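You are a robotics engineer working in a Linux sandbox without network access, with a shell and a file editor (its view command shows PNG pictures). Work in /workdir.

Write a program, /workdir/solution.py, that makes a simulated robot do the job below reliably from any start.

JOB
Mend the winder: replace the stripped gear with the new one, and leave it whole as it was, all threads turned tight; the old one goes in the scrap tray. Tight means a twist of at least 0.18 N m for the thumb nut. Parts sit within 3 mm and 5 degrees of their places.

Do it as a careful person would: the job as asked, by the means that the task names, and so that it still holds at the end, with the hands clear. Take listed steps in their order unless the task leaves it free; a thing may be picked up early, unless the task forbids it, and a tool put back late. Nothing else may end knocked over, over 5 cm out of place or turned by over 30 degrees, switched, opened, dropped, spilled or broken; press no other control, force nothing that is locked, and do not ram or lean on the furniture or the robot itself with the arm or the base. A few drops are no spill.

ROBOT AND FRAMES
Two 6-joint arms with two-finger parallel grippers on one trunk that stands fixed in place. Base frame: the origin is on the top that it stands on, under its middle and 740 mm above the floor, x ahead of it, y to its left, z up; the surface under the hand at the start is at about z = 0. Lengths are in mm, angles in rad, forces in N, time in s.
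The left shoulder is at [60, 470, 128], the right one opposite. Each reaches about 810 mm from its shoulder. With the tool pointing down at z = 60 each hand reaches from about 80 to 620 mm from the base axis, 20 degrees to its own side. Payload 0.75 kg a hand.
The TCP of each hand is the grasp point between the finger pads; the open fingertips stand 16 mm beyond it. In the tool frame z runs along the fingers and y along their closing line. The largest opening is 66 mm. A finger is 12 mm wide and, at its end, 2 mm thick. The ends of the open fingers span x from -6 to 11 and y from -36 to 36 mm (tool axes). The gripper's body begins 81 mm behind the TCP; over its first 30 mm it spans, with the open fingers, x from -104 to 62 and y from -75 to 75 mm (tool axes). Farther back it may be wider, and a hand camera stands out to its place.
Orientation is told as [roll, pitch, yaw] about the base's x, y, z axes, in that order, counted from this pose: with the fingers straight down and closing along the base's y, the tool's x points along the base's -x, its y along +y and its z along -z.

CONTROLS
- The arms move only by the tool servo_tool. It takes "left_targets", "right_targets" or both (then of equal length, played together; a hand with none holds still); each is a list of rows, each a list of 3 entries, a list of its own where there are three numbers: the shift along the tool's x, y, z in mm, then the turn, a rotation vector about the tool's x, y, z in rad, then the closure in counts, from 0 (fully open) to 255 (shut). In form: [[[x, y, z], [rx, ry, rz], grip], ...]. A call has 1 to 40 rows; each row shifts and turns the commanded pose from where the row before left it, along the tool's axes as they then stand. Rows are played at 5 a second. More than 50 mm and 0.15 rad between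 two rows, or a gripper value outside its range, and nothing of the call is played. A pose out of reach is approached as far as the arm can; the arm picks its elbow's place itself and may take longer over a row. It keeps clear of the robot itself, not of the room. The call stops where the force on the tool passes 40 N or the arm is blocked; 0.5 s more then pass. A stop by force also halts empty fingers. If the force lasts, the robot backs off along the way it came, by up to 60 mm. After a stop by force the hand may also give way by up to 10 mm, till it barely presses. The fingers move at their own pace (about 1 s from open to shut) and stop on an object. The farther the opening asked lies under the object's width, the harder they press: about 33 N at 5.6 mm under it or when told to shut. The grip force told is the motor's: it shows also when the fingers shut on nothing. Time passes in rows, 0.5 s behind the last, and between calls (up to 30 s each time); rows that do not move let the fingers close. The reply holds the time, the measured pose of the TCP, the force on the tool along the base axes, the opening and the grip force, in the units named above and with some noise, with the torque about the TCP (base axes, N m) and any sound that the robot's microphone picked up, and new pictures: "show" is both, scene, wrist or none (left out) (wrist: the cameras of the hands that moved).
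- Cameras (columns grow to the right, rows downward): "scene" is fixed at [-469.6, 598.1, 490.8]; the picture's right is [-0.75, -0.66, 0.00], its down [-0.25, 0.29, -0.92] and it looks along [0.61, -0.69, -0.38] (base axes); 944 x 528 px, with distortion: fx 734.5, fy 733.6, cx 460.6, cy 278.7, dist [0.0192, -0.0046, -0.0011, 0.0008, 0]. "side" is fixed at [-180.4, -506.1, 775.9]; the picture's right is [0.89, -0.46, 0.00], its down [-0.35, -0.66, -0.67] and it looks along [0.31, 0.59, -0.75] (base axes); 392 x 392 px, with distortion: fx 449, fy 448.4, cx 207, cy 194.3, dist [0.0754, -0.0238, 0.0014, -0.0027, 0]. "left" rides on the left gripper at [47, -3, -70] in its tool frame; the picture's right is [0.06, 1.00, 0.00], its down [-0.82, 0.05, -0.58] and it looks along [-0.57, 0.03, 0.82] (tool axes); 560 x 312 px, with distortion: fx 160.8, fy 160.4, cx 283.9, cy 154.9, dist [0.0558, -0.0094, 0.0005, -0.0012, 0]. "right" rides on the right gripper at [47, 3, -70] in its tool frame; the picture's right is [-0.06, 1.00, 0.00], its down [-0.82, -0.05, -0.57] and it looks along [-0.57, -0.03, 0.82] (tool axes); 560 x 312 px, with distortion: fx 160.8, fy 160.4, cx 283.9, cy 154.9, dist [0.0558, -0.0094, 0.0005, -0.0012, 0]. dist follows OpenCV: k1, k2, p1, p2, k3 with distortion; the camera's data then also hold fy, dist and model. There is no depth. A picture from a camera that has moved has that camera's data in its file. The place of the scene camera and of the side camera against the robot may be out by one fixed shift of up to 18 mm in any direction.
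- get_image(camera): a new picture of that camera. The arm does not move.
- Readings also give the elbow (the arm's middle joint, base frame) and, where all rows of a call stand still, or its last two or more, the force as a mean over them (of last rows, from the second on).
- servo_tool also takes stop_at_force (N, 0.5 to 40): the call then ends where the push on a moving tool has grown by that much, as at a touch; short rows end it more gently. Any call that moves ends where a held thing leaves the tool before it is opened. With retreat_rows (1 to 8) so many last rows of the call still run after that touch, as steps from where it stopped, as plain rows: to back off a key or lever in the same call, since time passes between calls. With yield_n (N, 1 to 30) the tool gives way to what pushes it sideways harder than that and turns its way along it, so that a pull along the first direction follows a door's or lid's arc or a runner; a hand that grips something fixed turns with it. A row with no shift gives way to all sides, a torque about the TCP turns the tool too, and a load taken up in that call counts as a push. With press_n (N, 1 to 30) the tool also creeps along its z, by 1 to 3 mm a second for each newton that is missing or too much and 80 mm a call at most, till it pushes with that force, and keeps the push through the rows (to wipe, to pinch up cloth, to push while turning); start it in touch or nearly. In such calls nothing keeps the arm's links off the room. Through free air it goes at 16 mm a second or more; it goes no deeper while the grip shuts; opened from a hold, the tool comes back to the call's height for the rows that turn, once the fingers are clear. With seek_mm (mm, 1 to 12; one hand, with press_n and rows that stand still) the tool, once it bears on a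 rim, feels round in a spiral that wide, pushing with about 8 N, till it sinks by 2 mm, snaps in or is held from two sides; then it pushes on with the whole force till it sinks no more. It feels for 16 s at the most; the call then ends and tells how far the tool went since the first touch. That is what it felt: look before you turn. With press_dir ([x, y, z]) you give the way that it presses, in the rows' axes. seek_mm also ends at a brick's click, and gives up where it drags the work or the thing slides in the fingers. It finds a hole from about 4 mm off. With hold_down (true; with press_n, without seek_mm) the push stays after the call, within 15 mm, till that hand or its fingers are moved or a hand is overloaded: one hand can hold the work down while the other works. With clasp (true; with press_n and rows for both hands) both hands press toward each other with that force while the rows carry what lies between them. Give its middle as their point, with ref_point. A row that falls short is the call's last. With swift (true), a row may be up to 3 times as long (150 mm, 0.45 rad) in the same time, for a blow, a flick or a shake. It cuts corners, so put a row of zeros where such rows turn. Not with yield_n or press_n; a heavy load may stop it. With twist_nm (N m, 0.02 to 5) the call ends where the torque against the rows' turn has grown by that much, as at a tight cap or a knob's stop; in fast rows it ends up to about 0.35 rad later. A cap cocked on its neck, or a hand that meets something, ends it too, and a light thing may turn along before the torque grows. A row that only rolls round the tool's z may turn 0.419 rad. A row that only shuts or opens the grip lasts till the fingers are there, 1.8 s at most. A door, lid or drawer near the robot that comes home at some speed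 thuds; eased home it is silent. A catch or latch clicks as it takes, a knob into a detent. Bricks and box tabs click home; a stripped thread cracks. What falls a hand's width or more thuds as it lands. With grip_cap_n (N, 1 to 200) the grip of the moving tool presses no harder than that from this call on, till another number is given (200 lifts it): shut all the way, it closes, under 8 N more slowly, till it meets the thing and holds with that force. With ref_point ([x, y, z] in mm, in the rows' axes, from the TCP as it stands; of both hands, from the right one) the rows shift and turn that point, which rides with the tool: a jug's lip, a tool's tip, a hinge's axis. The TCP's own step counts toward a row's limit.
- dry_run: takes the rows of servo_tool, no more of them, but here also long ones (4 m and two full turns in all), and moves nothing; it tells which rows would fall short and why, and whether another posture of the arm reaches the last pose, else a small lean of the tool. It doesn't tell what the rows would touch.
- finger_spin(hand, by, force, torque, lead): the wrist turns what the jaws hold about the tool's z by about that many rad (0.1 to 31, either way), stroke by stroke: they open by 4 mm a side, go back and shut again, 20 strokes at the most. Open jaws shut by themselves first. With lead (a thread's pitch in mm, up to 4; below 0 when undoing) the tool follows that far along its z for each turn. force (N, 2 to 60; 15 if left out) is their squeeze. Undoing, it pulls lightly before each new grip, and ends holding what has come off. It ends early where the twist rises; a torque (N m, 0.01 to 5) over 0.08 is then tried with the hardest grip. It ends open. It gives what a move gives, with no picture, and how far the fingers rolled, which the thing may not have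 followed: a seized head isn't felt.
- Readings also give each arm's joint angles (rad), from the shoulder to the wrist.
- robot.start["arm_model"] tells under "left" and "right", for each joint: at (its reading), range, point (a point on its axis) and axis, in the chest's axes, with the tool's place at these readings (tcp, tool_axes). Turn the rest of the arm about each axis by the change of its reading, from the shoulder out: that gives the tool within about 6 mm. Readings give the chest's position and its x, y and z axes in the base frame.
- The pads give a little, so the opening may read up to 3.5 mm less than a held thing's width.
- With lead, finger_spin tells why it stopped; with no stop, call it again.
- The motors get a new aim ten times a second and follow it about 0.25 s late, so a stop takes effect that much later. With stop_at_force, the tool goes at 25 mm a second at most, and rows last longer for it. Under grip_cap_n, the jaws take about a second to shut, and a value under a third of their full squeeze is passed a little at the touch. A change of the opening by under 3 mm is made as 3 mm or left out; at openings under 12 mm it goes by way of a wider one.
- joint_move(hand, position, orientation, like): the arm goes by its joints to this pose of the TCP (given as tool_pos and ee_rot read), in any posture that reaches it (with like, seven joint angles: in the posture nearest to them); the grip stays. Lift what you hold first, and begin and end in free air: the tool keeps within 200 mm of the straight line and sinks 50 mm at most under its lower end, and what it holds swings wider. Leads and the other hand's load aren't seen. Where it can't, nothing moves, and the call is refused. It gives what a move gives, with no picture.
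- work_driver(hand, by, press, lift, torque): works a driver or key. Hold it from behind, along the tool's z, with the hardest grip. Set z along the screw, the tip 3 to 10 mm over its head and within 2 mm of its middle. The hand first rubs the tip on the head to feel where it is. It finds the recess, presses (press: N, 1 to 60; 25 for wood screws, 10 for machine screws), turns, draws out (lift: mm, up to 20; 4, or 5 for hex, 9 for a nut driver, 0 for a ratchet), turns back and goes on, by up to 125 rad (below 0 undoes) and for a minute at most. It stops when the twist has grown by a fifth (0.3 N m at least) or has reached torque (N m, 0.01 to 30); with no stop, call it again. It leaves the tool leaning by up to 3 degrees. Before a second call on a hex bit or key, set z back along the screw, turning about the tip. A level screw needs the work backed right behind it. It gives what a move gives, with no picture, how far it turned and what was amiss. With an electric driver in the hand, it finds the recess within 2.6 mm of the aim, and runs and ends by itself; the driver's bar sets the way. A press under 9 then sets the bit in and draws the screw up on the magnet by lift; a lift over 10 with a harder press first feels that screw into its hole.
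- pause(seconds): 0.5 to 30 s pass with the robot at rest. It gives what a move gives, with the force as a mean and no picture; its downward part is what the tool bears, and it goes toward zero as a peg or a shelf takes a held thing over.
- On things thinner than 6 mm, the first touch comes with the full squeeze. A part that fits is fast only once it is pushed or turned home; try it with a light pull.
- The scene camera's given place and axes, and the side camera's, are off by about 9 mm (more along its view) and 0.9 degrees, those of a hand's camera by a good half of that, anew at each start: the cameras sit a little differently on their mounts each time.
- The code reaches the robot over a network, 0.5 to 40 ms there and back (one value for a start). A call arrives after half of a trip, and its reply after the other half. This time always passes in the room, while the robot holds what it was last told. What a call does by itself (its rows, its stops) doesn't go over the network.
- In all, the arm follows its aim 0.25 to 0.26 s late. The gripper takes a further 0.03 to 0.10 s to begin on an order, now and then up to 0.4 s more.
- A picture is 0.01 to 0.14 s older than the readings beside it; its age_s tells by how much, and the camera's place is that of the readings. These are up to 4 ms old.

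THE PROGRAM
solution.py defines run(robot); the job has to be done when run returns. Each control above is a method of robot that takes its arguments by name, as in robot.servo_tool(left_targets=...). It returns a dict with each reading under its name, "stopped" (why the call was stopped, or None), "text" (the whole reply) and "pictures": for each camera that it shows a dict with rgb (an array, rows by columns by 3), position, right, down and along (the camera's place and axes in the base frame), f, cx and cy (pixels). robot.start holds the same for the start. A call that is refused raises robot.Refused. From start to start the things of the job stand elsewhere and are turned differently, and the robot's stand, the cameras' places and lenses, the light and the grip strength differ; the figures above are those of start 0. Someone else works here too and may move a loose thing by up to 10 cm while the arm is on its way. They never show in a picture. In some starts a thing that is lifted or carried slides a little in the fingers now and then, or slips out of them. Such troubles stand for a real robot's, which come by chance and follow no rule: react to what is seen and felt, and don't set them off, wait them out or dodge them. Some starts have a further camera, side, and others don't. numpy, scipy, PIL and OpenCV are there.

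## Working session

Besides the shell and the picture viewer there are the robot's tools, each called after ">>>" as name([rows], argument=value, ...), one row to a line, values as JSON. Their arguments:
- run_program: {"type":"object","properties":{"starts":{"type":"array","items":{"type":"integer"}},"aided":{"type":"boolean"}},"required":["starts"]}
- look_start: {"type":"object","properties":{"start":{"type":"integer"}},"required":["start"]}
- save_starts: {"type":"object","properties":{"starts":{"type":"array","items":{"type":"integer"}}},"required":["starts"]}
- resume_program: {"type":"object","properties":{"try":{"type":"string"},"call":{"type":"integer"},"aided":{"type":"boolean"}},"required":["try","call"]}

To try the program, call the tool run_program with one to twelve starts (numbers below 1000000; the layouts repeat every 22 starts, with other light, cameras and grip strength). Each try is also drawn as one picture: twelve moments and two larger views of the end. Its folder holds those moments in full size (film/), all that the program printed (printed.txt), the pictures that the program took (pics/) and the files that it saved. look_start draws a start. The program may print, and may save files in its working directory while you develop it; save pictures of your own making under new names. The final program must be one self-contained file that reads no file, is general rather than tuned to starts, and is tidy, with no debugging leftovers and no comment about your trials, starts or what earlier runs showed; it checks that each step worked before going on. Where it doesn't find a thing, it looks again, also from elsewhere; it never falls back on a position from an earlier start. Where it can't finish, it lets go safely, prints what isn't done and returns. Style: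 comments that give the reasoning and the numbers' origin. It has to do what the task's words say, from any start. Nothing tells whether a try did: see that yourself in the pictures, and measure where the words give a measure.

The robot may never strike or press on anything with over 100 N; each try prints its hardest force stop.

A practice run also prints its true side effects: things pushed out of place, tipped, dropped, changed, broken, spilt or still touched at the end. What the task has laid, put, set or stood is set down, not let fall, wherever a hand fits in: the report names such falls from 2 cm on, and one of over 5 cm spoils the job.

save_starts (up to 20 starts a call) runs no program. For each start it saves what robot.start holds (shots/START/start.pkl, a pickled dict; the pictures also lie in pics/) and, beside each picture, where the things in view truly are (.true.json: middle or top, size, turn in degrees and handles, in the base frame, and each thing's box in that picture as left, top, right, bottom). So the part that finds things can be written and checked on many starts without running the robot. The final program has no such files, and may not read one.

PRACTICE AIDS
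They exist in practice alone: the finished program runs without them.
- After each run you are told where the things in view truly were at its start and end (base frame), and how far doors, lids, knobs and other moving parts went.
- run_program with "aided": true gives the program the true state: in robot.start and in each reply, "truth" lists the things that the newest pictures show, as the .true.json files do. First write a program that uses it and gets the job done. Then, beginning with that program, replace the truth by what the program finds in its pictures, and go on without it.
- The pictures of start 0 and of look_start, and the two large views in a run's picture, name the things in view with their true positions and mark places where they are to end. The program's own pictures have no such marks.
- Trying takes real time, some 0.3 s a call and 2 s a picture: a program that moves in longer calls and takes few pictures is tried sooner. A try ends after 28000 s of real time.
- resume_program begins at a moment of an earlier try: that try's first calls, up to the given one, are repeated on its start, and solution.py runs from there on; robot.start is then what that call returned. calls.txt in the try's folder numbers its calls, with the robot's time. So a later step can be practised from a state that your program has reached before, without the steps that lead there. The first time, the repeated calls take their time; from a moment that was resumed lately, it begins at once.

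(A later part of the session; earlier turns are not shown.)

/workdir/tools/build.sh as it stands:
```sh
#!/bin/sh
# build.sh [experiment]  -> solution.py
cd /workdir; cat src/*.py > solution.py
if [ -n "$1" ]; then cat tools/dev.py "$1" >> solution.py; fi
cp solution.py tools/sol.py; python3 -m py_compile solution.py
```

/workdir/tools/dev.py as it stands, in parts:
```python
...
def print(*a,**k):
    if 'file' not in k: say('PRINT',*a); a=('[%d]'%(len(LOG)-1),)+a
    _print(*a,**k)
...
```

>>> resume_program(try="043_start114", call=254, aided=true)

```text
start 114: the program ran to its end; ended at 617 s after 31 calls; force stops 0; side effects: winder nut is still touched; picture: runs/044_start114/film.png
truly, at the start (base frame, mm): drive gear middle [235.0, 260.0, 47.0], turned -90.0 degrees; cone gear middle [235.0, 155.0, 44.0], turned -90.0 degrees; new gear middle [287.0, -78.0, 11.0], turned -42.0 degrees; gear cover middle [235.0, 215.0, 37.0], turned -90.0 degrees; thumb nut middle [235.0, 200.0, 65.0], turned -90.0 degrees; crank middle [235.0, 281.0, 88.0], turned -90.0 degrees; yarn cone middle [235.0, 155.0, 99.0], turned -90.0 degrees; winder scrap top [230.0, 490.0, 4.0], turned -90.0 degrees; scrap tray middle [230.0, 490.0, 11.0], turned -90.0 degrees; leaflet middle [449.0, 177.0, 133.0], turned -94.0 degrees; yarn cake middle [600.0, -410.0, 30.0], turned -180.0 degrees; yarn cake middle [565.0, -305.0, 30.0], turned -180.0 degrees
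truly, at the end (base frame, mm): drive gear middle [235.0, 260.0, 47.0], turned -91.0 degrees; cone gear middle [235.0, 155.0, 44.0], turned -90.0 degrees; gear cover middle [235.0, 215.0, 37.0], turned -90.0 degrees; thumb nut middle [235.0, 200.0, 65.0], turned 112.0 degrees; crank middle [264.0, 374.0, 20.0], turned -180.0 degrees; yarn cone middle [108.0, 41.0, 41.0], turned -90.0 degrees; stripped gear middle [230.0, 491.0, 15.0], turned -125.0 degrees; winder scrap top [230.0, 490.0, 4.0], turned -90.0 degrees; leaflet middle [449.0, 177.0, 133.0], turned -94.0 degrees; scrap tray middle [230.0, 490.0, 11.0], turned -90.0 degrees
left width 24.8 [('new gear', [235.0, 200.0, 29.0]), ('thumb nut', [235.0, 200.0, 65.0])]
undoing [0.16, 0.2, 0.31, 0.28, 0.24, 0.29, 0.27, 0.27, 0.24, 0.29, 0.17, 0.16, 0.11, 0.09, 0.11, 0.08, 0.11, 0.11, 0.17, 0.15, 0.14, 0.12]
running [0.12, 0.1, 0.07, 0.15, 0.16, 0.05, 0.1, 0.11]
peak less running 0.18
```

>>> resume_program(try="043_start132", call=272, aided=true)

```text
start 132: the program ran to its end; ended at 558 s after 31 calls; force stops 0; side effects: winder nut is still touched; picture: runs/045_start132/film.png
truly, at the start (base frame, mm): drive gear middle [135.0, 60.0, 47.0], turned -90.0 degrees; cone gear middle [135.0, -45.0, 44.0], turned -90.0 degrees; new gear middle [46.0, -242.0, 11.0], turned 80.0 degrees; gear cover middle [135.0, 15.0, 37.0], turned -90.0 degrees; thumb nut middle [135.0, 0.0, 65.0], turned -90.0 degrees; crank middle [135.0, 81.0, 88.0], turned -90.0 degrees; yarn cone middle [135.0, -45.0, 99.0], turned -90.0 degrees; winder scrap top [130.0, 290.0, 4.0], turned -90.0 degrees; leaflet middle [391.0, 130.0, 133.0], turned -86.0 degrees; scrap tray middle [130.0, 290.0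, 11.0], turned -90.0 degrees; yarn cake middle [500.0, -400.0, 30.0], turned 180.0 degrees
truly, at the end (base frame, mm): drive gear middle [135.0, 60.0, 47.0], turned -90.0 degrees; cone gear middle [135.0, -45.0, 44.0], turned -90.0 degrees; new gear middle [135.0, 0.0, 29.0], turned 180.0 degrees; gear cover middle [135.0, 14.0, 37.0], turned -90.0 degrees; thumb nut middle [135.0, 0.0, 65.0], turned -69.0 degrees; crank middle [248.0, 105.0, 20.0], turned -93.0 degrees; yarn cone middle [17.0, -122.0, 41.0], turned -90.0 degrees; stripped gear middle [130.0, 292.0, 15.0], turned 179.0 degrees; winder scrap top [130.0, 290.0, 4.0], turned -90.0 degrees; leaflet middle [391.0, 130.0, 133.0], turned -86.0 degrees; scrap tray middle [130.0, 290.0, 11.0], turned -90.0 degrees; yarn cake middle [465.0, -505.0, 30.0], turned 180.0 degrees; yarn cake middle [500.0, -400.0, 30.0], turned 180.0 degrees; yarn cake middle [500.0, -610.0, 30.0], turned 180.0 degrees
left width 25.0 [('new gear', [135.0, 0.0, 29.0]), ('thumb nut', [135.0, 0.0, 65.0])]
undoing [0.09, 0.14, 0.16, 0.15, 0.19, 0.22, 0.22, 0.28, 0.22, 0.27, 0.35, 0.28, 0.26, 0.21, 0.2, 0.15, 0.11, 0.05, 0.13, 0.04, 0.01, 0.06]
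running [0.08, 0.1, 0.09, 0.1, 0.06, 0.02, 0.13, 0.05]
peak less running 0.24
```

>>> resume_program(try="043_start119", call=270, aided=true)

```text
start 119: the program ran to its end; ended at 564 s after 31 calls; force stops 0; side effects: winder nut is still touched; picture: runs/046_start119/film.png
truly, at the start (base frame, mm): drive gear middle [285.0, 110.0, 47.0], turned -90.0 degrees; cone gear middle [285.0, 5.0, 44.0], turned -90.0 degrees; new gear middle [215.0, -167.0, 11.0], turned -138.0 degrees; gear cover middle [285.0, 65.0, 37.0], turned -90.0 degrees; thumb nut middle [285.0, 50.0, 65.0], turned -90.0 degrees; crank middle [285.0, 131.0, 88.0], turned -90.0 degrees; yarn cone middle [285.0, 5.0, 99.0], turned -90.0 degrees; winder scrap top [280.0, 340.0, 4.0], turned -90.0 degrees; leaflet middle [492.0, 286.0, 133.0], turned -92.0 degrees; scrap tray middle [280.0, 340.0, 11.0], turned -90.0 degrees
truly, at the end (base frame, mm): drive gear middle [285.0, 110.0, 47.0], turned -91.0 degrees; cone gear middle [285.0, 5.0, 44.0], turned -89.0 degrees; new gear middle [285.0, 50.0, 29.0], turned -126.0 degrees; gear cover middle [285.0, 65.0, 37.0], turned -90.0 degrees; thumb nut middle [285.0, 50.0, 65.0], turned 23.0 degrees; crank middle [311.0, 226.0, 20.0], turned 180.0 degrees; yarn cone middle [36.0, 122.0, 41.0], turned -90.0 degrees; stripped gear middle [291.0, 338.0, 15.0], turned -161.0 degrees; winder scrap top [280.0, 340.0, 4.0], turned -90.0 degrees; scrap tray middle [280.0, 340.0, 11.0], turned -90.0 degrees; leaflet middle [492.0, 286.0, 133.0], turned -92.0 degrees; yarn cake middle [615.0, -455.0, 30.0], turned 180.0 degrees; yarn cake middle [650.0, -560.0, 30.0], turned 180.0 degrees; yarn cake middle [650.0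, -350.0, 30.0], turned 180.0 degrees
left width 24.9 [('new gear', [285.0, 50.0, 29.0]), ('thumb nut', [285.0, 50.0, 65.0])]
undoing [0.04, 0.13, 0.13, 0.26, 0.25, 0.31, 0.24, 0.25, 0.2, 0.18, 0.14, 0.15, 0.03, 0.15, 0.02, 0.05, -0.01, -0.0, -0.0, 0.11, 0.01, -0.03]
running [0.08, 0.07, 0.03, 0.07, 0.04, 0.06, -0.01, 0.06]
peak less running 0.24
```

```bash
cd /workdir; cat > solution.py <<'E'
import numpy as np
def run(robot):
    s=robot.start; h=min(('left','right'),key=lambda h:s[h+'_tool_pos'][2])
    def go(a,g=255,n=8):
        r=robot.servo_tool(**{h+'_targets':[[[0,0,0],[0,0,a],g]]+[[[0,0,0],[0,0,0],g]]*n},show='wrist')
        y=[t['yaw'] for t in r['truth'] if t['name']=='thumb nut']
        return (y[0] if y else None, round(float(np.degrees(r[h+'_ee_rot'][2])),1), r[h+'_ft_torque'][2])
    def show(n,l): print(n,' '.join('%s/%s/%.2f'%x for x in l))
    show('as left',[go(0,100),go(0)])
    show('undo',[go(-0.015) for _ in range(18)])
    show('free',[go(-0.1) for _ in range(3)]+[go(0.08) for _ in range(4)])
    show('tighten',[go(0.015) for _ in range(26)])
E
```

```text
(no output)
```

>>> resume_program(try="043_start114", call=254, aided=true)

```text
start 114: the program ran to its end; ended at 700 s after 53 calls; force stops 0; side effects: winder nut is still touched; picture: runs/047_start114/film.png
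truly, at the start (base frame, mm): drive gear middle [235.0, 260.0, 47.0], turned -90.0 degrees; cone gear middle [235.0, 155.0, 44.0], turned -90.0 degrees; new gear middle [287.0, -78.0, 11.0], turned -42.0 degrees; gear cover middle [235.0, 215.0, 37.0], turned -90.0 degrees; thumb nut middle [235.0, 200.0, 65.0], turned -90.0 degrees; crank middle [235.0, 281.0, 88.0], turned -90.0 degrees; yarn cone middle [235.0, 155.0, 99.0], turned -90.0 degrees; winder scrap top [230.0, 490.0, 4.0], turned -90.0 degrees; scrap tray middle [230.0, 490.0, 11.0], turned -90.0 degrees; leaflet middle [449.0, 177.0, 133.0], turned -94.0 degrees; yarn cake middle [600.0, -410.0, 30.0], turned -180.0 degrees; yarn cake middle [565.0, -305.0, 30.0], turned -180.0 degrees
truly, at the end (base frame, mm): drive gear middle [235.0, 260.0, 47.0], turned -91.0 degrees; cone gear middle [235.0, 155.0, 44.0], turned -90.0 degrees; gear cover middle [235.0, 215.0, 37.0], turned -90.0 degrees; thumb nut middle [235.0, 200.0, 65.0], turned 29.0 degrees; crank middle [264.0, 374.0, 20.0], turned -180.0 degrees; yarn cone middle [108.0, 41.0, 41.0], turned -90.0 degrees; stripped gear middle [230.0, 491.0, 15.0], turned -125.0 degrees; winder scrap top [230.0, 490.0, 4.0], turned -90.0 degrees; leaflet middle [449.0, 177.0, 133.0], turned -94.0 degrees; scrap tray middle [230.0, 490.0, 11.0], turned -90.0 degrees
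as left 31.0/-0.3/0.00 31.0/-0.2/0.03
undo 31.0/0.0/-0.15 32.0/0.5/-0.19 32.0/1.5/-0.24 32.0/2.3/-0.28 32.0/3.4/-0.18 32.0/3.7/-0.26 33.0/4.7/-0.25 34.0/5.6/-0.24 35.0/6.9/-0.21 36.0/7.9/-0.13 37.0/9.0/-0.06 38.0/9.8/-0.06 38.0/10.3/-0.11 40.0/11.6/-0.04 40.0/12.4/0.00 41.0/12.9/-0.11 42.0/14.1/-0.11 43.0/14.6/-0.14
free 49.0/20.8/0.01 55.0/26.5/0.00 60.0/32.1/-0.10 56.0/28.3/0.10 52.0/24.0/0.08 48.0/19.5/0.07 43.0/14.5/0.09
tighten 42.0/13.7/0.02 41.0/12.8/0.04 40.0/12.2/0.06 39.0/11.2/0.06 39.0/10.5/0.04 37.0/9.2/0.07 37.0/8.7/0.11 36.0/7.8/0.09 35.0/7.3/0.16 35.0/6.7/0.20 34.0/5.6/0.21 33.0/5.0/0.21 33.0/4.2/0.21 32.0/3.3/0.20 32.0/2.4/0.30 32.0/1.6/0.25 31.0/0.9/0.29 31.0/0.3/0.33 31.0/-0.7/0.36 31.0/-1.3/0.34 30.0/-2.2/0.34 30.0/-3.1/0.39 30.0/-3.9/0.36 30.0/-4.7/0.40 29.0/-5.5/0.41 29.0/-6.3/0.44
```

```bash
cd /workdir; tools/build.sh; cmp solution.py /tmp/solution_v043.py && cmp solution.py runs/043_start112/solution.py && echo identical
```

```text
identical
```

>>> run_program(starts=[2001,2004,2007,2010,2013,2016,2019,2022,2025,2028,2031,2034], aided=false)

```text
start 2001: the program ran to its end; ended at 582 s after 322 calls; force stops 0; side effects: none; picture: runs/048_start2001/film.png
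truly, at the start (base frame, mm): drive gear middle [235.0, 160.0, 47.0], turned -90.0 degrees; cone gear middle [235.0, 55.0, 44.0], turned -90.0 degrees; new gear middle [96.0, 66.0, 11.0], turned -100.0 degrees; gear cover middle [235.0, 115.0, 37.0], turned -90.0 degrees; thumb nut middle [235.0, 100.0, 65.0], turned -90.0 degrees; crank middle [235.0, 181.0, 88.0], turned -90.0 degrees; yarn cone middle [235.0, 55.0, 99.0], turned -90.0 degrees; winder scrap top [230.0, 390.0, 4.0], turned -90.0 degrees; leaflet middle [461.0, 153.0, 133.0], turned -100.0 degrees; scrap tray middle [230.0, 390.0, 11.0], turned -90.0 degrees; yarn cake middle [565.0, -405.0, 30.0], turned -180.0 degrees; yarn cake middle [600.0, -510.0, 30.0], turned -180.0 degrees
truly, at the end (base frame, mm): drive gear middle [235.0, 160.0, 47.0], turned -89.0 degrees; cone gear middle [235.0, 55.0, 44.0], turned -90.0 degrees; new gear middle [235.0, 100.0, 29.0], turned -18.0 degrees; gear cover middle [235.0, 114.0, 37.0], turned -91.0 degrees; thumb nut middle [235.0, 100.0, 65.0], turned -133.0 degrees; crank middle [235.0, 181.0, 88.0], turned -90.0 degrees; yarn cone middle [235.0, 55.0, 99.0], turned -90.0 degrees; stripped gear middle [239.0, 391.0, 15.0], turned -148.0 degrees; winder scrap top [230.0, 390.0, 4.0], turned -90.0 degrees; scrap tray middle [230.0, 390.0, 11.0], turned -90.0 degrees; yarn cake middle [565.0, -405.0, 30.0], turned -180.0 degrees; yarn cake middle [600.0, -510.0, 30.0], turned -180.0 degrees; leaflet middle [461.0, 153.0, 133.0], turned -100.0 degrees
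While screwing the thumb nut tight: the thumb nut has moved.
The winder is mended.

start 2004: the program ran to its end; ended at 574 s after 320 calls; force stops 0; side effects: none; picture: runs/048_start2004/film.png
truly, at the start (base frame, mm): drive gear middle [285.0, 160.0, 47.0], turned -90.0 degrees; cone gear middle [285.0, 55.0, 44.0], turned -90.0 degrees; new gear middle [101.0, 73.0, 11.0], turned 139.0 degrees; gear cover middle [285.0, 115.0, 37.0], turned -90.0 degrees; thumb nut middle [285.0, 100.0, 65.0], turned -90.0 degrees; crank middle [285.0, 181.0, 88.0], turned -90.0 degrees; yarn cone middle [285.0, 55.0, 99.0], turned -90.0 degrees; winder scrap top [280.0, 390.0, 4.0], turned -90.0 degrees; scrap tray middle [280.0, 390.0, 11.0], turned -90.0 degrees; yarn cake middle [615.0, -405.0, 30.0], turned -180.0 degrees
truly, at the end (base frame, mm): drive gear middle [285.0, 160.0, 47.0], turned -90.0 degrees; cone gear middle [285.0, 55.0, 44.0], turned -89.0 degrees; new gear middle [285.0, 100.0, 29.0], turned -144.0 degrees; gear cover middle [285.0, 115.0, 37.0], turned -91.0 degrees; thumb nut middle [285.0, 100.0, 65.0], turned -58.0 degrees; crank middle [285.0, 182.0, 88.0], turned -90.0 degrees; yarn cone middle [285.0, 55.0, 99.0], turned -90.0 degrees; stripped gear middle [286.0, 391.0, 15.0], turned -161.0 degrees; winder scrap top [280.0, 390.0, 4.0], turned -90.0 degrees; scrap tray middle [280.0, 390.0, 11.0], turned -90.0 degrees; leaflet middle [555.0, 255.0, 133.0], turned -80.0 degrees; yarn cake middle [615.0, -405.0, 30.0], turned -180.0 degrees; yarn cake middle [650.0, -510.0, 30.0], turned -180.0 degrees
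The winder is mended.

start 2007: the program ran to its end; ended at 605 s after 333 calls; force stops 0; side effects: none; picture: runs/048_start2007/film.png
truly, at the start (base frame, mm): drive gear middle [235.0, 160.0, 47.0], turned -90.0 degrees; cone gear middle [235.0, 55.0, 44.0], turned -90.0 degrees; new gear middle [307.0, -101.0, 11.0], turned -74.0 degrees; gear cover middle [235.0, 115.0, 37.0], turned -90.0 degrees; thumb nut middle [235.0, 100.0, 65.0], turned -90.0 degrees; crank middle [235.0, 181.0, 88.0], turned -90.0 degrees; yarn cone middle [235.0, 55.0, 99.0], turned -90.0 degrees; winder scrap top [230.0, 390.0, 4.0], turned -90.0 degrees; scrap tray middle [230.0, 390.0, 11.0], turned -90.0 degrees; leaflet middle [535.0, 228.0, 133.0], turned -79.0 degrees; yarn cake middle [565.0, -405.0, 30.0], turned -180.0 degrees; yarn cake middle [600.0, -510.0, 30.0], turned -180.0 degrees
truly, at the end (base frame, mm): drive gear middle [235.0, 160.0, 47.0], turned -90.0 degrees; cone gear middle [235.0, 55.0, 44.0], turned -90.0 degrees; new gear middle [235.0, 100.0, 29.0], turned -53.0 degrees; gear cover middle [235.0, 116.0, 37.0], turned -90.0 degrees; thumb nut middle [235.0, 100.0, 65.0], turned 11.0 degrees; crank middle [234.0, 181.0, 88.0], turned -90.0 degrees; yarn cone middle [235.0, 55.0, 99.0], turned -90.0 degrees; stripped gear middle [234.0, 391.0, 15.0], turned -163.0 degrees; winder scrap top [230.0, 390.0, 4.0], turned -90.0 degrees; scrap tray middle [230.0, 390.0, 11.0], turned -90.0 degrees; yarn cake middle [565.0, -405.0, 30.0], turned -180.0 degrees; yarn cake middle [600.0, -510.0, 30.0], turned -180.0 degrees; leaflet middle [535.0, 228.0, 133.0], turned -79.0 degrees; yarn cake middle [600.0, -300.0, 30.0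], turned -180.0 degrees
The winder is mended.

start 2010: the program ran to its end; ended at 617 s after 325 calls; force stops 0; side effects: none; picture: runs/048_start2010/film.png
truly, at the start (base frame, mm): drive gear middle [285.0, 210.0, 47.0], turned -90.0 degrees; cone gear middle [285.0, 105.0, 44.0], turned -90.0 degrees; new gear middle [240.0, -125.0, 11.0], turned -7.0 degrees; gear cover middle [285.0, 165.0, 37.0], turned -90.0 degrees; thumb nut middle [285.0, 150.0, 65.0], turned -90.0 degrees; crank middle [285.0, 231.0, 88.0], turned -90.0 degrees; yarn cone middle [285.0, 105.0, 99.0], turned -90.0 degrees; winder scrap top [280.0, 440.0, 4.0], turned -90.0 degrees; scrap tray middle [280.0, 440.0, 11.0], turned -90.0 degrees; leaflet middle [500.0, 300.0, 133.0], turned -80.0 degrees; yarn cake middle [615.0, -355.0, 30.0], turned -180.0 degrees
truly, at the end (base frame, mm): drive gear middle [285.0, 210.0, 47.0], turned -90.0 degrees; cone gear middle [285.0, 105.0, 44.0], turned -90.0 degrees; new gear middle [285.0, 150.0, 29.0], turned 72.0 degrees; gear cover middle [285.0, 166.0, 37.0], turned -90.0 degrees; thumb nut middle [285.0, 150.0, 65.0], turned -52.0 degrees; crank middle [285.0, 231.0, 88.0], turned -90.0 degrees; yarn cone middle [285.0, 105.0, 99.0], turned -90.0 degrees; stripped gear middle [279.0, 441.0, 15.0], turned -162.0 degrees; winder scrap top [280.0, 440.0, 4.0], turned -90.0 degrees; scrap tray middle [280.0, 440.0, 11.0], turned -90.0 degrees; leaflet middle [500.0, 300.0, 133.0], turned -80.0 degrees
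The winder is mended.

start 2013: the program ran to its end; ended at 607 s after 311 calls; force stops 0; side effects: none; picture: runs/048_start2013/film.png
truly, at the start (base frame, mm): drive gear middle [285.0, 210.0, 47.0], turned -90.0 degrees; cone gear middle [285.0, 105.0, 44.0], turned -90.0 degrees; new gear middle [251.0, -83.0, 11.0], turned 51.0 degrees; gear cover middle [285.0, 165.0, 37.0], turned -90.0 degrees; thumb nut middle [285.0, 150.0, 65.0], turned -90.0 degrees; crank middle [285.0, 231.0, 88.0], turned -90.0 degrees; yarn cone middle [285.0, 105.0, 99.0], turned -90.0 degrees; winder scrap top [280.0, 440.0, 4.0], turned -90.0 degrees; scrap tray middle [280.0, 440.0, 11.0], turned -90.0 degrees; leaflet middle [598.0, 290.0, 133.0], turned -89.0 degrees; yarn cake middle [615.0, -355.0, 30.0], turned -180.0 degrees
truly, at the end (base frame, mm): drive gear middle [285.0, 210.0, 47.0], turned -90.0 degrees; cone gear middle [285.0, 105.0, 44.0], turned -90.0 degrees; new gear middle [285.0, 150.0, 29.0], turned 127.0 degrees; gear cover middle [285.0, 166.0, 37.0], turned -90.0 degrees; thumb nut middle [285.0, 150.0, 65.0], turned -53.0 degrees; crank middle [285.0, 232.0, 88.0], turned -89.0 degrees; yarn cone middle [285.0, 105.0, 99.0], turned -90.0 degrees; stripped gear middle [289.0, 441.0, 15.0], turned -161.0 degrees; winder scrap top [280.0, 440.0, 4.0], turned -90.0 degrees; scrap tray middle [280.0, 440.0, 11.0], turned -90.0 degrees; leaflet middle [598.0, 290.0, 133.0], turned -89.0 degrees; yarn cake middle [615.0, -355.0, 30.0], turned -180.0 degrees
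The winder is mended.

start 2016: the program ran to its end; ended at 664 s after 350 calls; force stops 0; side effects: none; picture: runs/048_start2016/film.png
truly, at the start (base frame, mm): drive gear middle [235.0, 110.0, 47.0], turned -90.0 degrees; cone gear middle [235.0, 5.0, 44.0], turned -90.0 degrees; new gear middle [135.0, -220.0, 11.0], turned 176.0 degrees; gear cover middle [235.0, 65.0, 37.0], turned -90.0 degrees; thumb nut middle [235.0, 50.0, 65.0], turned -90.0 degrees; crank middle [235.0, 131.0, 88.0], turned -90.0 degrees; yarn cone middle [235.0, 5.0, 99.0], turned -90.0 degrees; winder scrap top [230.0, 340.0, 4.0], turned -90.0 degrees; leaflet middle [463.0, 216.0, 133.0], turned -88.0 degrees; scrap tray middle [230.0, 340.0, 11.0], turned -90.0 degrees; yarn cake middle [600.0, -350.0, 30.0], turned 180.0 degrees
truly, at the end (base frame, mm): drive gear middle [235.0, 110.0, 47.0], turned -90.0 degrees; cone gear middle [235.0, 5.0, 44.0], turned -90.0 degrees; new gear middle [235.0, 50.0, 29.0], turned 91.0 degrees; gear cover middle [234.0, 65.0, 37.0], turned -90.0 degrees; thumb nut middle [235.0, 50.0, 65.0], turned 20.0 degrees; crank middle [235.0, 131.0, 88.0], turned -90.0 degrees; yarn cone middle [235.0, 5.0, 99.0], turned -90.0 degrees; stripped gear middle [231.0, 340.0, 15.0], turned -145.0 degrees; winder scrap top [230.0, 340.0, 4.0], turned -90.0 degrees; scrap tray middle [230.0, 340.0, 11.0], turned -90.0 degrees; leaflet middle [463.0, 216.0, 133.0], turned -88.0 degrees; yarn cake middle [565.0, -455.0, 30.0], turned 180.0 degrees; yarn cake middle [600.0, -560.0, 30.0], turned 180.0 degrees
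While fitting the cover: the cover has moved.
While screwing the thumb nut tight: the thumb nut has slid in the fingers.
The winder is mended.

start 2019: the program ran to its end; ended at 606 s after 294 calls; force stops 0; side effects: none; picture: runs/048_start2019/film.png
truly, at the start (base frame, mm): drive gear middle [235.0, 210.0, 47.0], turned -90.0 degrees; cone gear middle [235.0, 105.0, 44.0], turned -90.0 degrees; new gear middle [117.0, 39.0, 11.0], turned 57.0 degrees; gear cover middle [235.0, 165.0, 37.0], turned -90.0 degrees; thumb nut middle [235.0, 150.0, 65.0], turned -90.0 degrees; crank middle [235.0, 231.0, 88.0], turned -90.0 degrees; yarn cone middle [235.0, 105.0, 99.0], turned -90.0 degrees; winder scrap top [230.0, 440.0, 4.0], turned -90.0 degrees; scrap tray middle [230.0, 440.0, 11.0], turned -90.0 degrees; leaflet middle [467.0, 170.0, 133.0], turned -110.0 degrees; yarn cake middle [565.0, -355.0, 30.0], turned -180.0 degrees; yarn cake middle [600.0, -460.0, 30.0], turned -180.0 degrees
truly, at the end (base frame, mm): drive gear middle [235.0, 210.0, 47.0], turned -89.0 degrees; cone gear middle [235.0, 105.0, 44.0], turned -90.0 degrees; new gear middle [235.0, 150.0, 29.0], turned 143.0 degrees; gear cover middle [235.0, 164.0, 37.0], turned -90.0 degrees; thumb nut middle [235.0, 150.0, 65.0], turned -39.0 degrees; crank middle [235.0, 232.0, 88.0], turned -90.0 degrees; yarn cone middle [235.0, 105.0, 99.0], turned -90.0 degrees; stripped gear middle [226.0, 442.0, 15.0], turned -142.0 degrees; winder scrap top [230.0, 440.0, 4.0], turned -90.0 degrees; scrap tray middle [230.0, 440.0, 11.0], turned -90.0 degrees; yarn cake middle [565.0, -355.0, 30.0], turned -180.0 degrees; leaflet middle [467.0, 170.0, 133.0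], turned -110.0 degrees; yarn cake middle [600.0, -460.0, 30.0], turned -180.0 degrees
The winder is mended.

start 2022: the program ran to its end; ended at 608 s after 311 calls; force stops 0; side effects: none; picture: runs/048_start2022/film.png
truly, at the start (base frame, mm): drive gear middle [235.0, 260.0, 47.0], turned -90.0 degrees; cone gear middle [235.0, 155.0, 44.0], turned -90.0 degrees; new gear middle [143.0, -25.0, 11.0], turned -3.0 degrees; gear cover middle [235.0, 215.0, 37.0], turned -90.0 degrees; thumb nut middle [235.0, 200.0, 65.0], turned -90.0 degrees; crank middle [235.0, 281.0, 88.0], turned -90.0 degrees; yarn cone middle [235.0, 155.0, 99.0], turned -90.0 degrees; winder scrap top [230.0, 490.0, 4.0], turned -90.0 degrees; leaflet middle [447.0, 227.0, 133.0], turned -96.0 degrees; scrap tray middle [230.0, 490.0, 11.0], turned -90.0 degrees; yarn cake middle [600.0, -410.0, 30.0], turned -180.0 degrees; yarn cake middle [565.0, -305.0, 30.0], turned -180.0 degrees
truly, at the end (base frame, mm): drive gear middle [235.0, 260.0, 47.0], turned -90.0 degrees; cone gear middle [235.0, 155.0, 44.0], turned -89.0 degrees; new gear middle [235.0, 200.0, 29.0], turned 72.0 degrees; gear cover middle [235.0, 216.0, 37.0], turned -90.0 degrees; thumb nut middle [235.0, 200.0, 65.0], turned -37.0 degrees; crank middle [235.0, 281.0, 88.0], turned -90.0 degrees; yarn cone middle [235.0, 155.0, 99.0], turned -90.0 degrees; stripped gear middle [231.0, 492.0, 15.0], turned -126.0 degrees; winder scrap top [230.0, 490.0, 4.0], turned -90.0 degrees; scrap tray middle [230.0, 490.0, 11.0], turned -90.0 degrees; leaflet middle [447.0, 227.0, 133.0], turned -96.0 degrees; yarn cake middle [600.0, -410.0, 30.0], turned -180.0 degrees; yarn cake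 middle [565.0, -305.0, 30.0], turned -180.0 degrees
The winder is mended.

start 2025: the program ran to its end; ended at 591 s after 333 calls; force stops 0; side effects: none; picture: runs/048_start2025/film.png
truly, at the start (base frame, mm): drive gear middle [285.0, 160.0, 47.0], turned -90.0 degrees; cone gear middle [285.0, 55.0, 44.0], turned -90.0 degrees; new gear middle [131.0, -38.0, 11.0], turned 25.0 degrees; gear cover middle [285.0, 115.0, 37.0], turned -90.0 degrees; thumb nut middle [285.0, 100.0, 65.0], turned -90.0 degrees; crank middle [285.0, 181.0, 88.0], turned -90.0 degrees; yarn cone middle [285.0, 55.0, 99.0], turned -90.0 degrees; winder scrap top [280.0, 390.0, 4.0], turned -90.0 degrees; scrap tray middle [280.0, 390.0, 11.0], turned -90.0 degrees; leaflet middle [546.0, 288.0, 133.0], turned -95.0 degrees; yarn cake middle [615.0, -405.0, 30.0], turned -180.0 degrees
truly, at the end (base frame, mm): drive gear middle [285.0, 160.0, 47.0], turned -90.0 degrees; cone gear middle [285.0, 55.0, 44.0], turned -90.0 degrees; new gear middle [285.0, 100.0, 29.0], turned 108.0 degrees; gear cover middle [285.0, 115.0, 37.0], turned -90.0 degrees; thumb nut middle [285.0, 100.0, 65.0], turned -60.0 degrees; crank middle [285.0, 182.0, 88.0], turned -90.0 degrees; yarn cone middle [285.0, 55.0, 99.0], turned -90.0 degrees; stripped gear middle [283.0, 389.0, 15.0], turned -162.0 degrees; winder scrap top [280.0, 390.0, 4.0], turned -90.0 degrees; scrap tray middle [280.0, 390.0, 11.0], turned -90.0 degrees; leaflet middle [546.0, 288.0, 133.0], turned -95.0 degrees; yarn cake middle [615.0, -405.0, 30.0], turned -180.0 degrees
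The winder is mended.

start 2028: the program ran to its end; ended at 637 s after 338 calls; force stops 0; side effects: none; picture: runs/048_start2028/film.png
truly, at the start (base frame, mm): drive gear middle [235.0, 260.0, 47.0], turned -90.0 degrees; cone gear middle [235.0, 155.0, 44.0], turned -90.0 degrees; new gear middle [287.0, -78.0, 11.0], turned -42.0 degrees; gear cover middle [235.0, 215.0, 37.0], turned -90.0 degrees; thumb nut middle [235.0, 200.0, 65.0], turned -90.0 degrees; crank middle [235.0, 281.0, 88.0], turned -90.0 degrees; yarn cone middle [235.0, 155.0, 99.0], turned -90.0 degrees; winder scrap top [230.0, 490.0, 4.0], turned -90.0 degrees; scrap tray middle [230.0, 490.0, 11.0], turned -90.0 degrees; leaflet middle [449.0, 177.0, 133.0], turned -94.0 degrees; yarn cake middle [600.0, -410.0, 30.0], turned -180.0 degrees; yarn cake middle [565.0, -305.0, 30.0], turned -180.0 degrees
truly, at the end (base frame, mm): drive gear middle [235.0, 260.0, 47.0], turned -92.0 degrees; cone gear middle [235.0, 155.0, 44.0], turned -90.0 degrees; new gear middle [235.0, 200.0, 29.0], turned 36.0 degrees; gear cover middle [235.0, 214.0, 37.0], turned -90.0 degrees; thumb nut middle [235.0, 200.0, 65.0], turned 21.0 degrees; crank middle [235.0, 282.0, 88.0], turned -91.0 degrees; yarn cone middle [235.0, 155.0, 99.0], turned -90.0 degrees; stripped gear middle [231.0, 491.0, 15.0], turned -163.0 degrees; winder scrap top [230.0, 490.0, 4.0], turned -90.0 degrees; scrap tray middle [230.0, 490.0, 11.0], turned -90.0 degrees; leaflet middle [449.0, 177.0, 133.0], turned -94.0 degrees
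The winder is mended.

start 2031: the program ran to its end; ended at 629 s after 312 calls; force stops 0; side effects: none; picture: runs/048_start2031/film.png
truly, at the start (base frame, mm): drive gear middle [285.0, 260.0, 47.0], turned -90.0 degrees; cone gear middle [285.0, 155.0, 44.0], turned -90.0 degrees; new gear middle [294.0, -12.0, 11.0], turned -66.0 degrees; gear cover middle [285.0, 215.0, 37.0], turned -90.0 degrees; thumb nut middle [285.0, 200.0, 65.0], turned -90.0 degrees; crank middle [285.0, 281.0, 88.0], turned -90.0 degrees; yarn cone middle [285.0, 155.0, 99.0], turned -90.0 degrees; winder scrap top [280.0, 490.0, 4.0], turned -90.0 degrees; scrap tray middle [280.0, 490.0, 11.0], turned -90.0 degrees; leaflet middle [573.0, 222.0, 133.0], turned -79.0 degrees
truly, at the end (base frame, mm): drive gear middle [285.0, 260.0, 47.0], turned -88.0 degrees; cone gear middle [285.0, 155.0, 44.0], turned -90.0 degrees; new gear middle [285.0, 200.0, 29.0], turned 17.0 degrees; gear cover middle [285.0, 215.0, 37.0], turned -90.0 degrees; thumb nut middle [285.0, 200.0, 65.0], turned -71.0 degrees; crank middle [285.0, 282.0, 88.0], turned -90.0 degrees; yarn cone middle [285.0, 155.0, 99.0], turned -89.0 degrees; stripped gear middle [278.0, 491.0, 15.0], turned -162.0 degrees; winder scrap top [280.0, 490.0, 4.0], turned -90.0 degrees; scrap tray middle [280.0, 490.0, 11.0], turned -90.0 degrees; leaflet middle [573.0, 222.0, 133.0], turned -79.0 degrees
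While fitting the cover: the cover is not where it was.
The winder is mended.

start 2034: the program ran to its end; ended at 609 s after 320 calls; force stops 0; side effects: none; picture: runs/048_start2034/film.png
truly, at the start (base frame, mm): drive gear middle [235.0, 160.0, 47.0], turned -90.0 degrees; cone gear middle [235.0, 55.0, 44.0], turned -90.0 degrees; new gear middle [83.0, 199.0, 11.0], turned 103.0 degrees; gear cover middle [235.0, 115.0, 37.0], turned -90.0 degrees; thumb nut middle [235.0, 100.0, 65.0], turned -90.0 degrees; crank middle [235.0, 181.0, 88.0], turned -90.0 degrees; yarn cone middle [235.0, 55.0, 99.0], turned -90.0 degrees; winder scrap top [230.0, 390.0, 4.0], turned -90.0 degrees; leaflet middle [417.0, 214.0, 133.0], turned -90.0 degrees; scrap tray middle [230.0, 390.0, 11.0], turned -90.0 degrees; yarn cake middle [565.0, -405.0, 30.0], turned -180.0 degrees; yarn cake middle [600.0, -510.0, 30.0], turned -180.0 degrees
truly, at the end (base frame, mm): drive gear middle [235.0, 160.0, 47.0], turned -89.0 degrees; cone gear middle [235.0, 55.0, 44.0], turned -90.0 degrees; new gear middle [235.0, 100.0, 29.0], turned -179.0 degrees; gear cover middle [235.0, 114.0, 37.0], turned -90.0 degrees; thumb nut middle [235.0, 100.0, 65.0], turned -56.0 degrees; crank middle [235.0, 181.0, 88.0], turned -90.0 degrees; yarn cone middle [235.0, 55.0, 99.0], turned -90.0 degrees; stripped gear middle [231.0, 389.0, 15.0], turned -144.0 degrees; winder scrap top [230.0, 390.0, 4.0], turned -90.0 degrees; scrap tray middle [230.0, 390.0, 11.0], turned -90.0 degrees; leaflet middle [417.0, 214.0, 133.0], turned -90.0 degrees; yarn cake middle [565.0, -405.0, 30.0], turned -180.0 degrees; yarn cake middle [600.0, -510.0, 30.0], turned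 -180.0 degrees
The winder is mended.
```

```bash
cd /workdir; ls runs | tail -15; cmp solution.py /tmp/solution_v043.py && echo same; wc -l solution.py; grep -n "open(\|pickle\|truth\|np.load\|imread\|imwrite" solution.py
```

```text
045_start132
046_start119
047_start114
048_start2001
048_start2004
048_start2007
048_start2010
048_start2013
048_start2016
048_start2019
048_start2022
048_start2025
048_start2028
048_start2031
048_start2034
same
2193 solution.py
1097:    def open(self, width):
1102:        self.open(width)
1722:        arm.open(part.opening)
2014:        arm.open(0)
2031:        arm.open(part.opening)
```

View /workdir/runs/048_start2034/film.png

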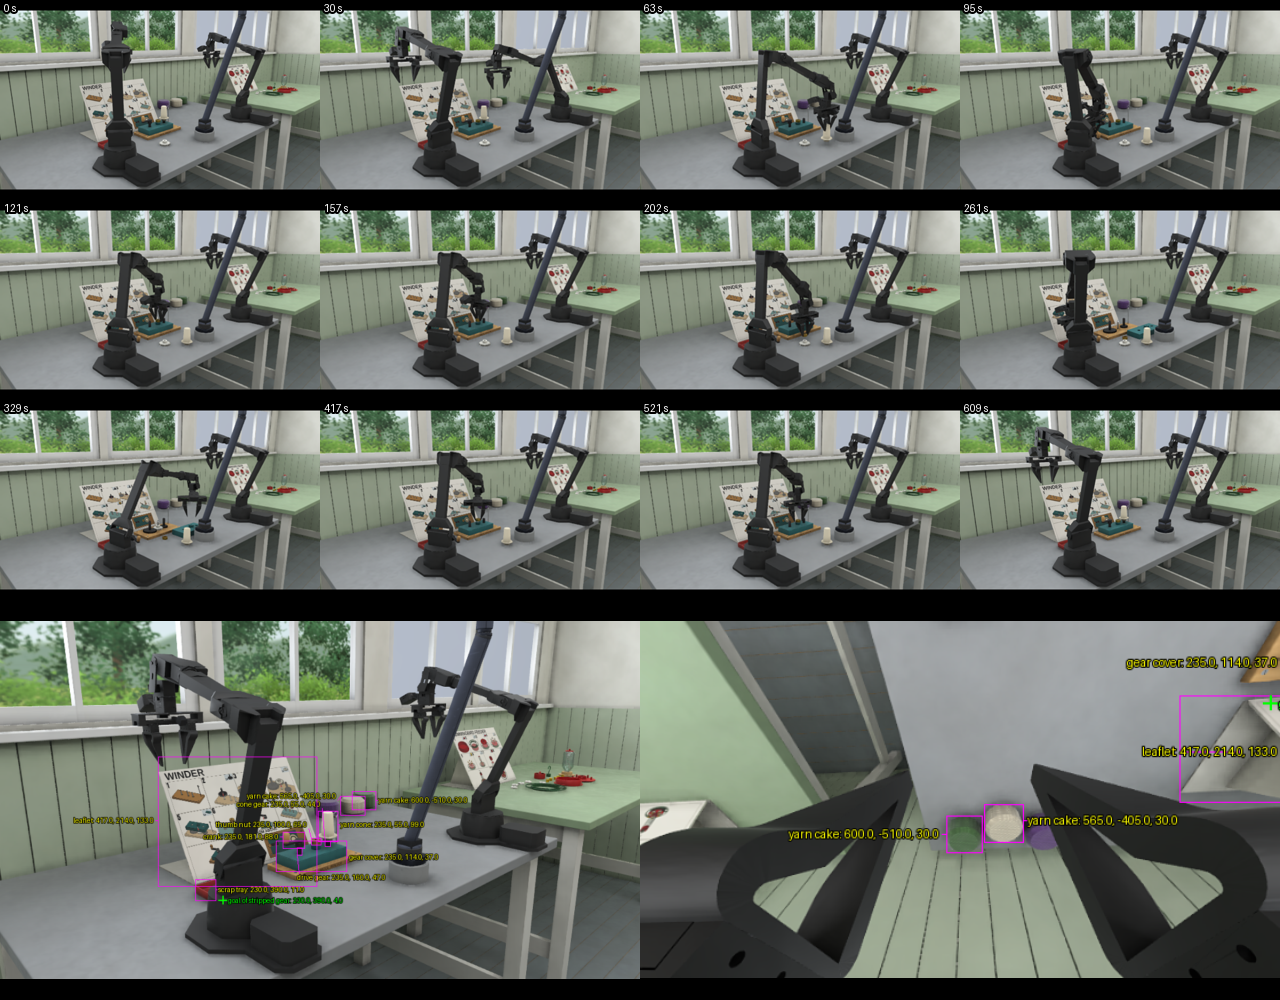

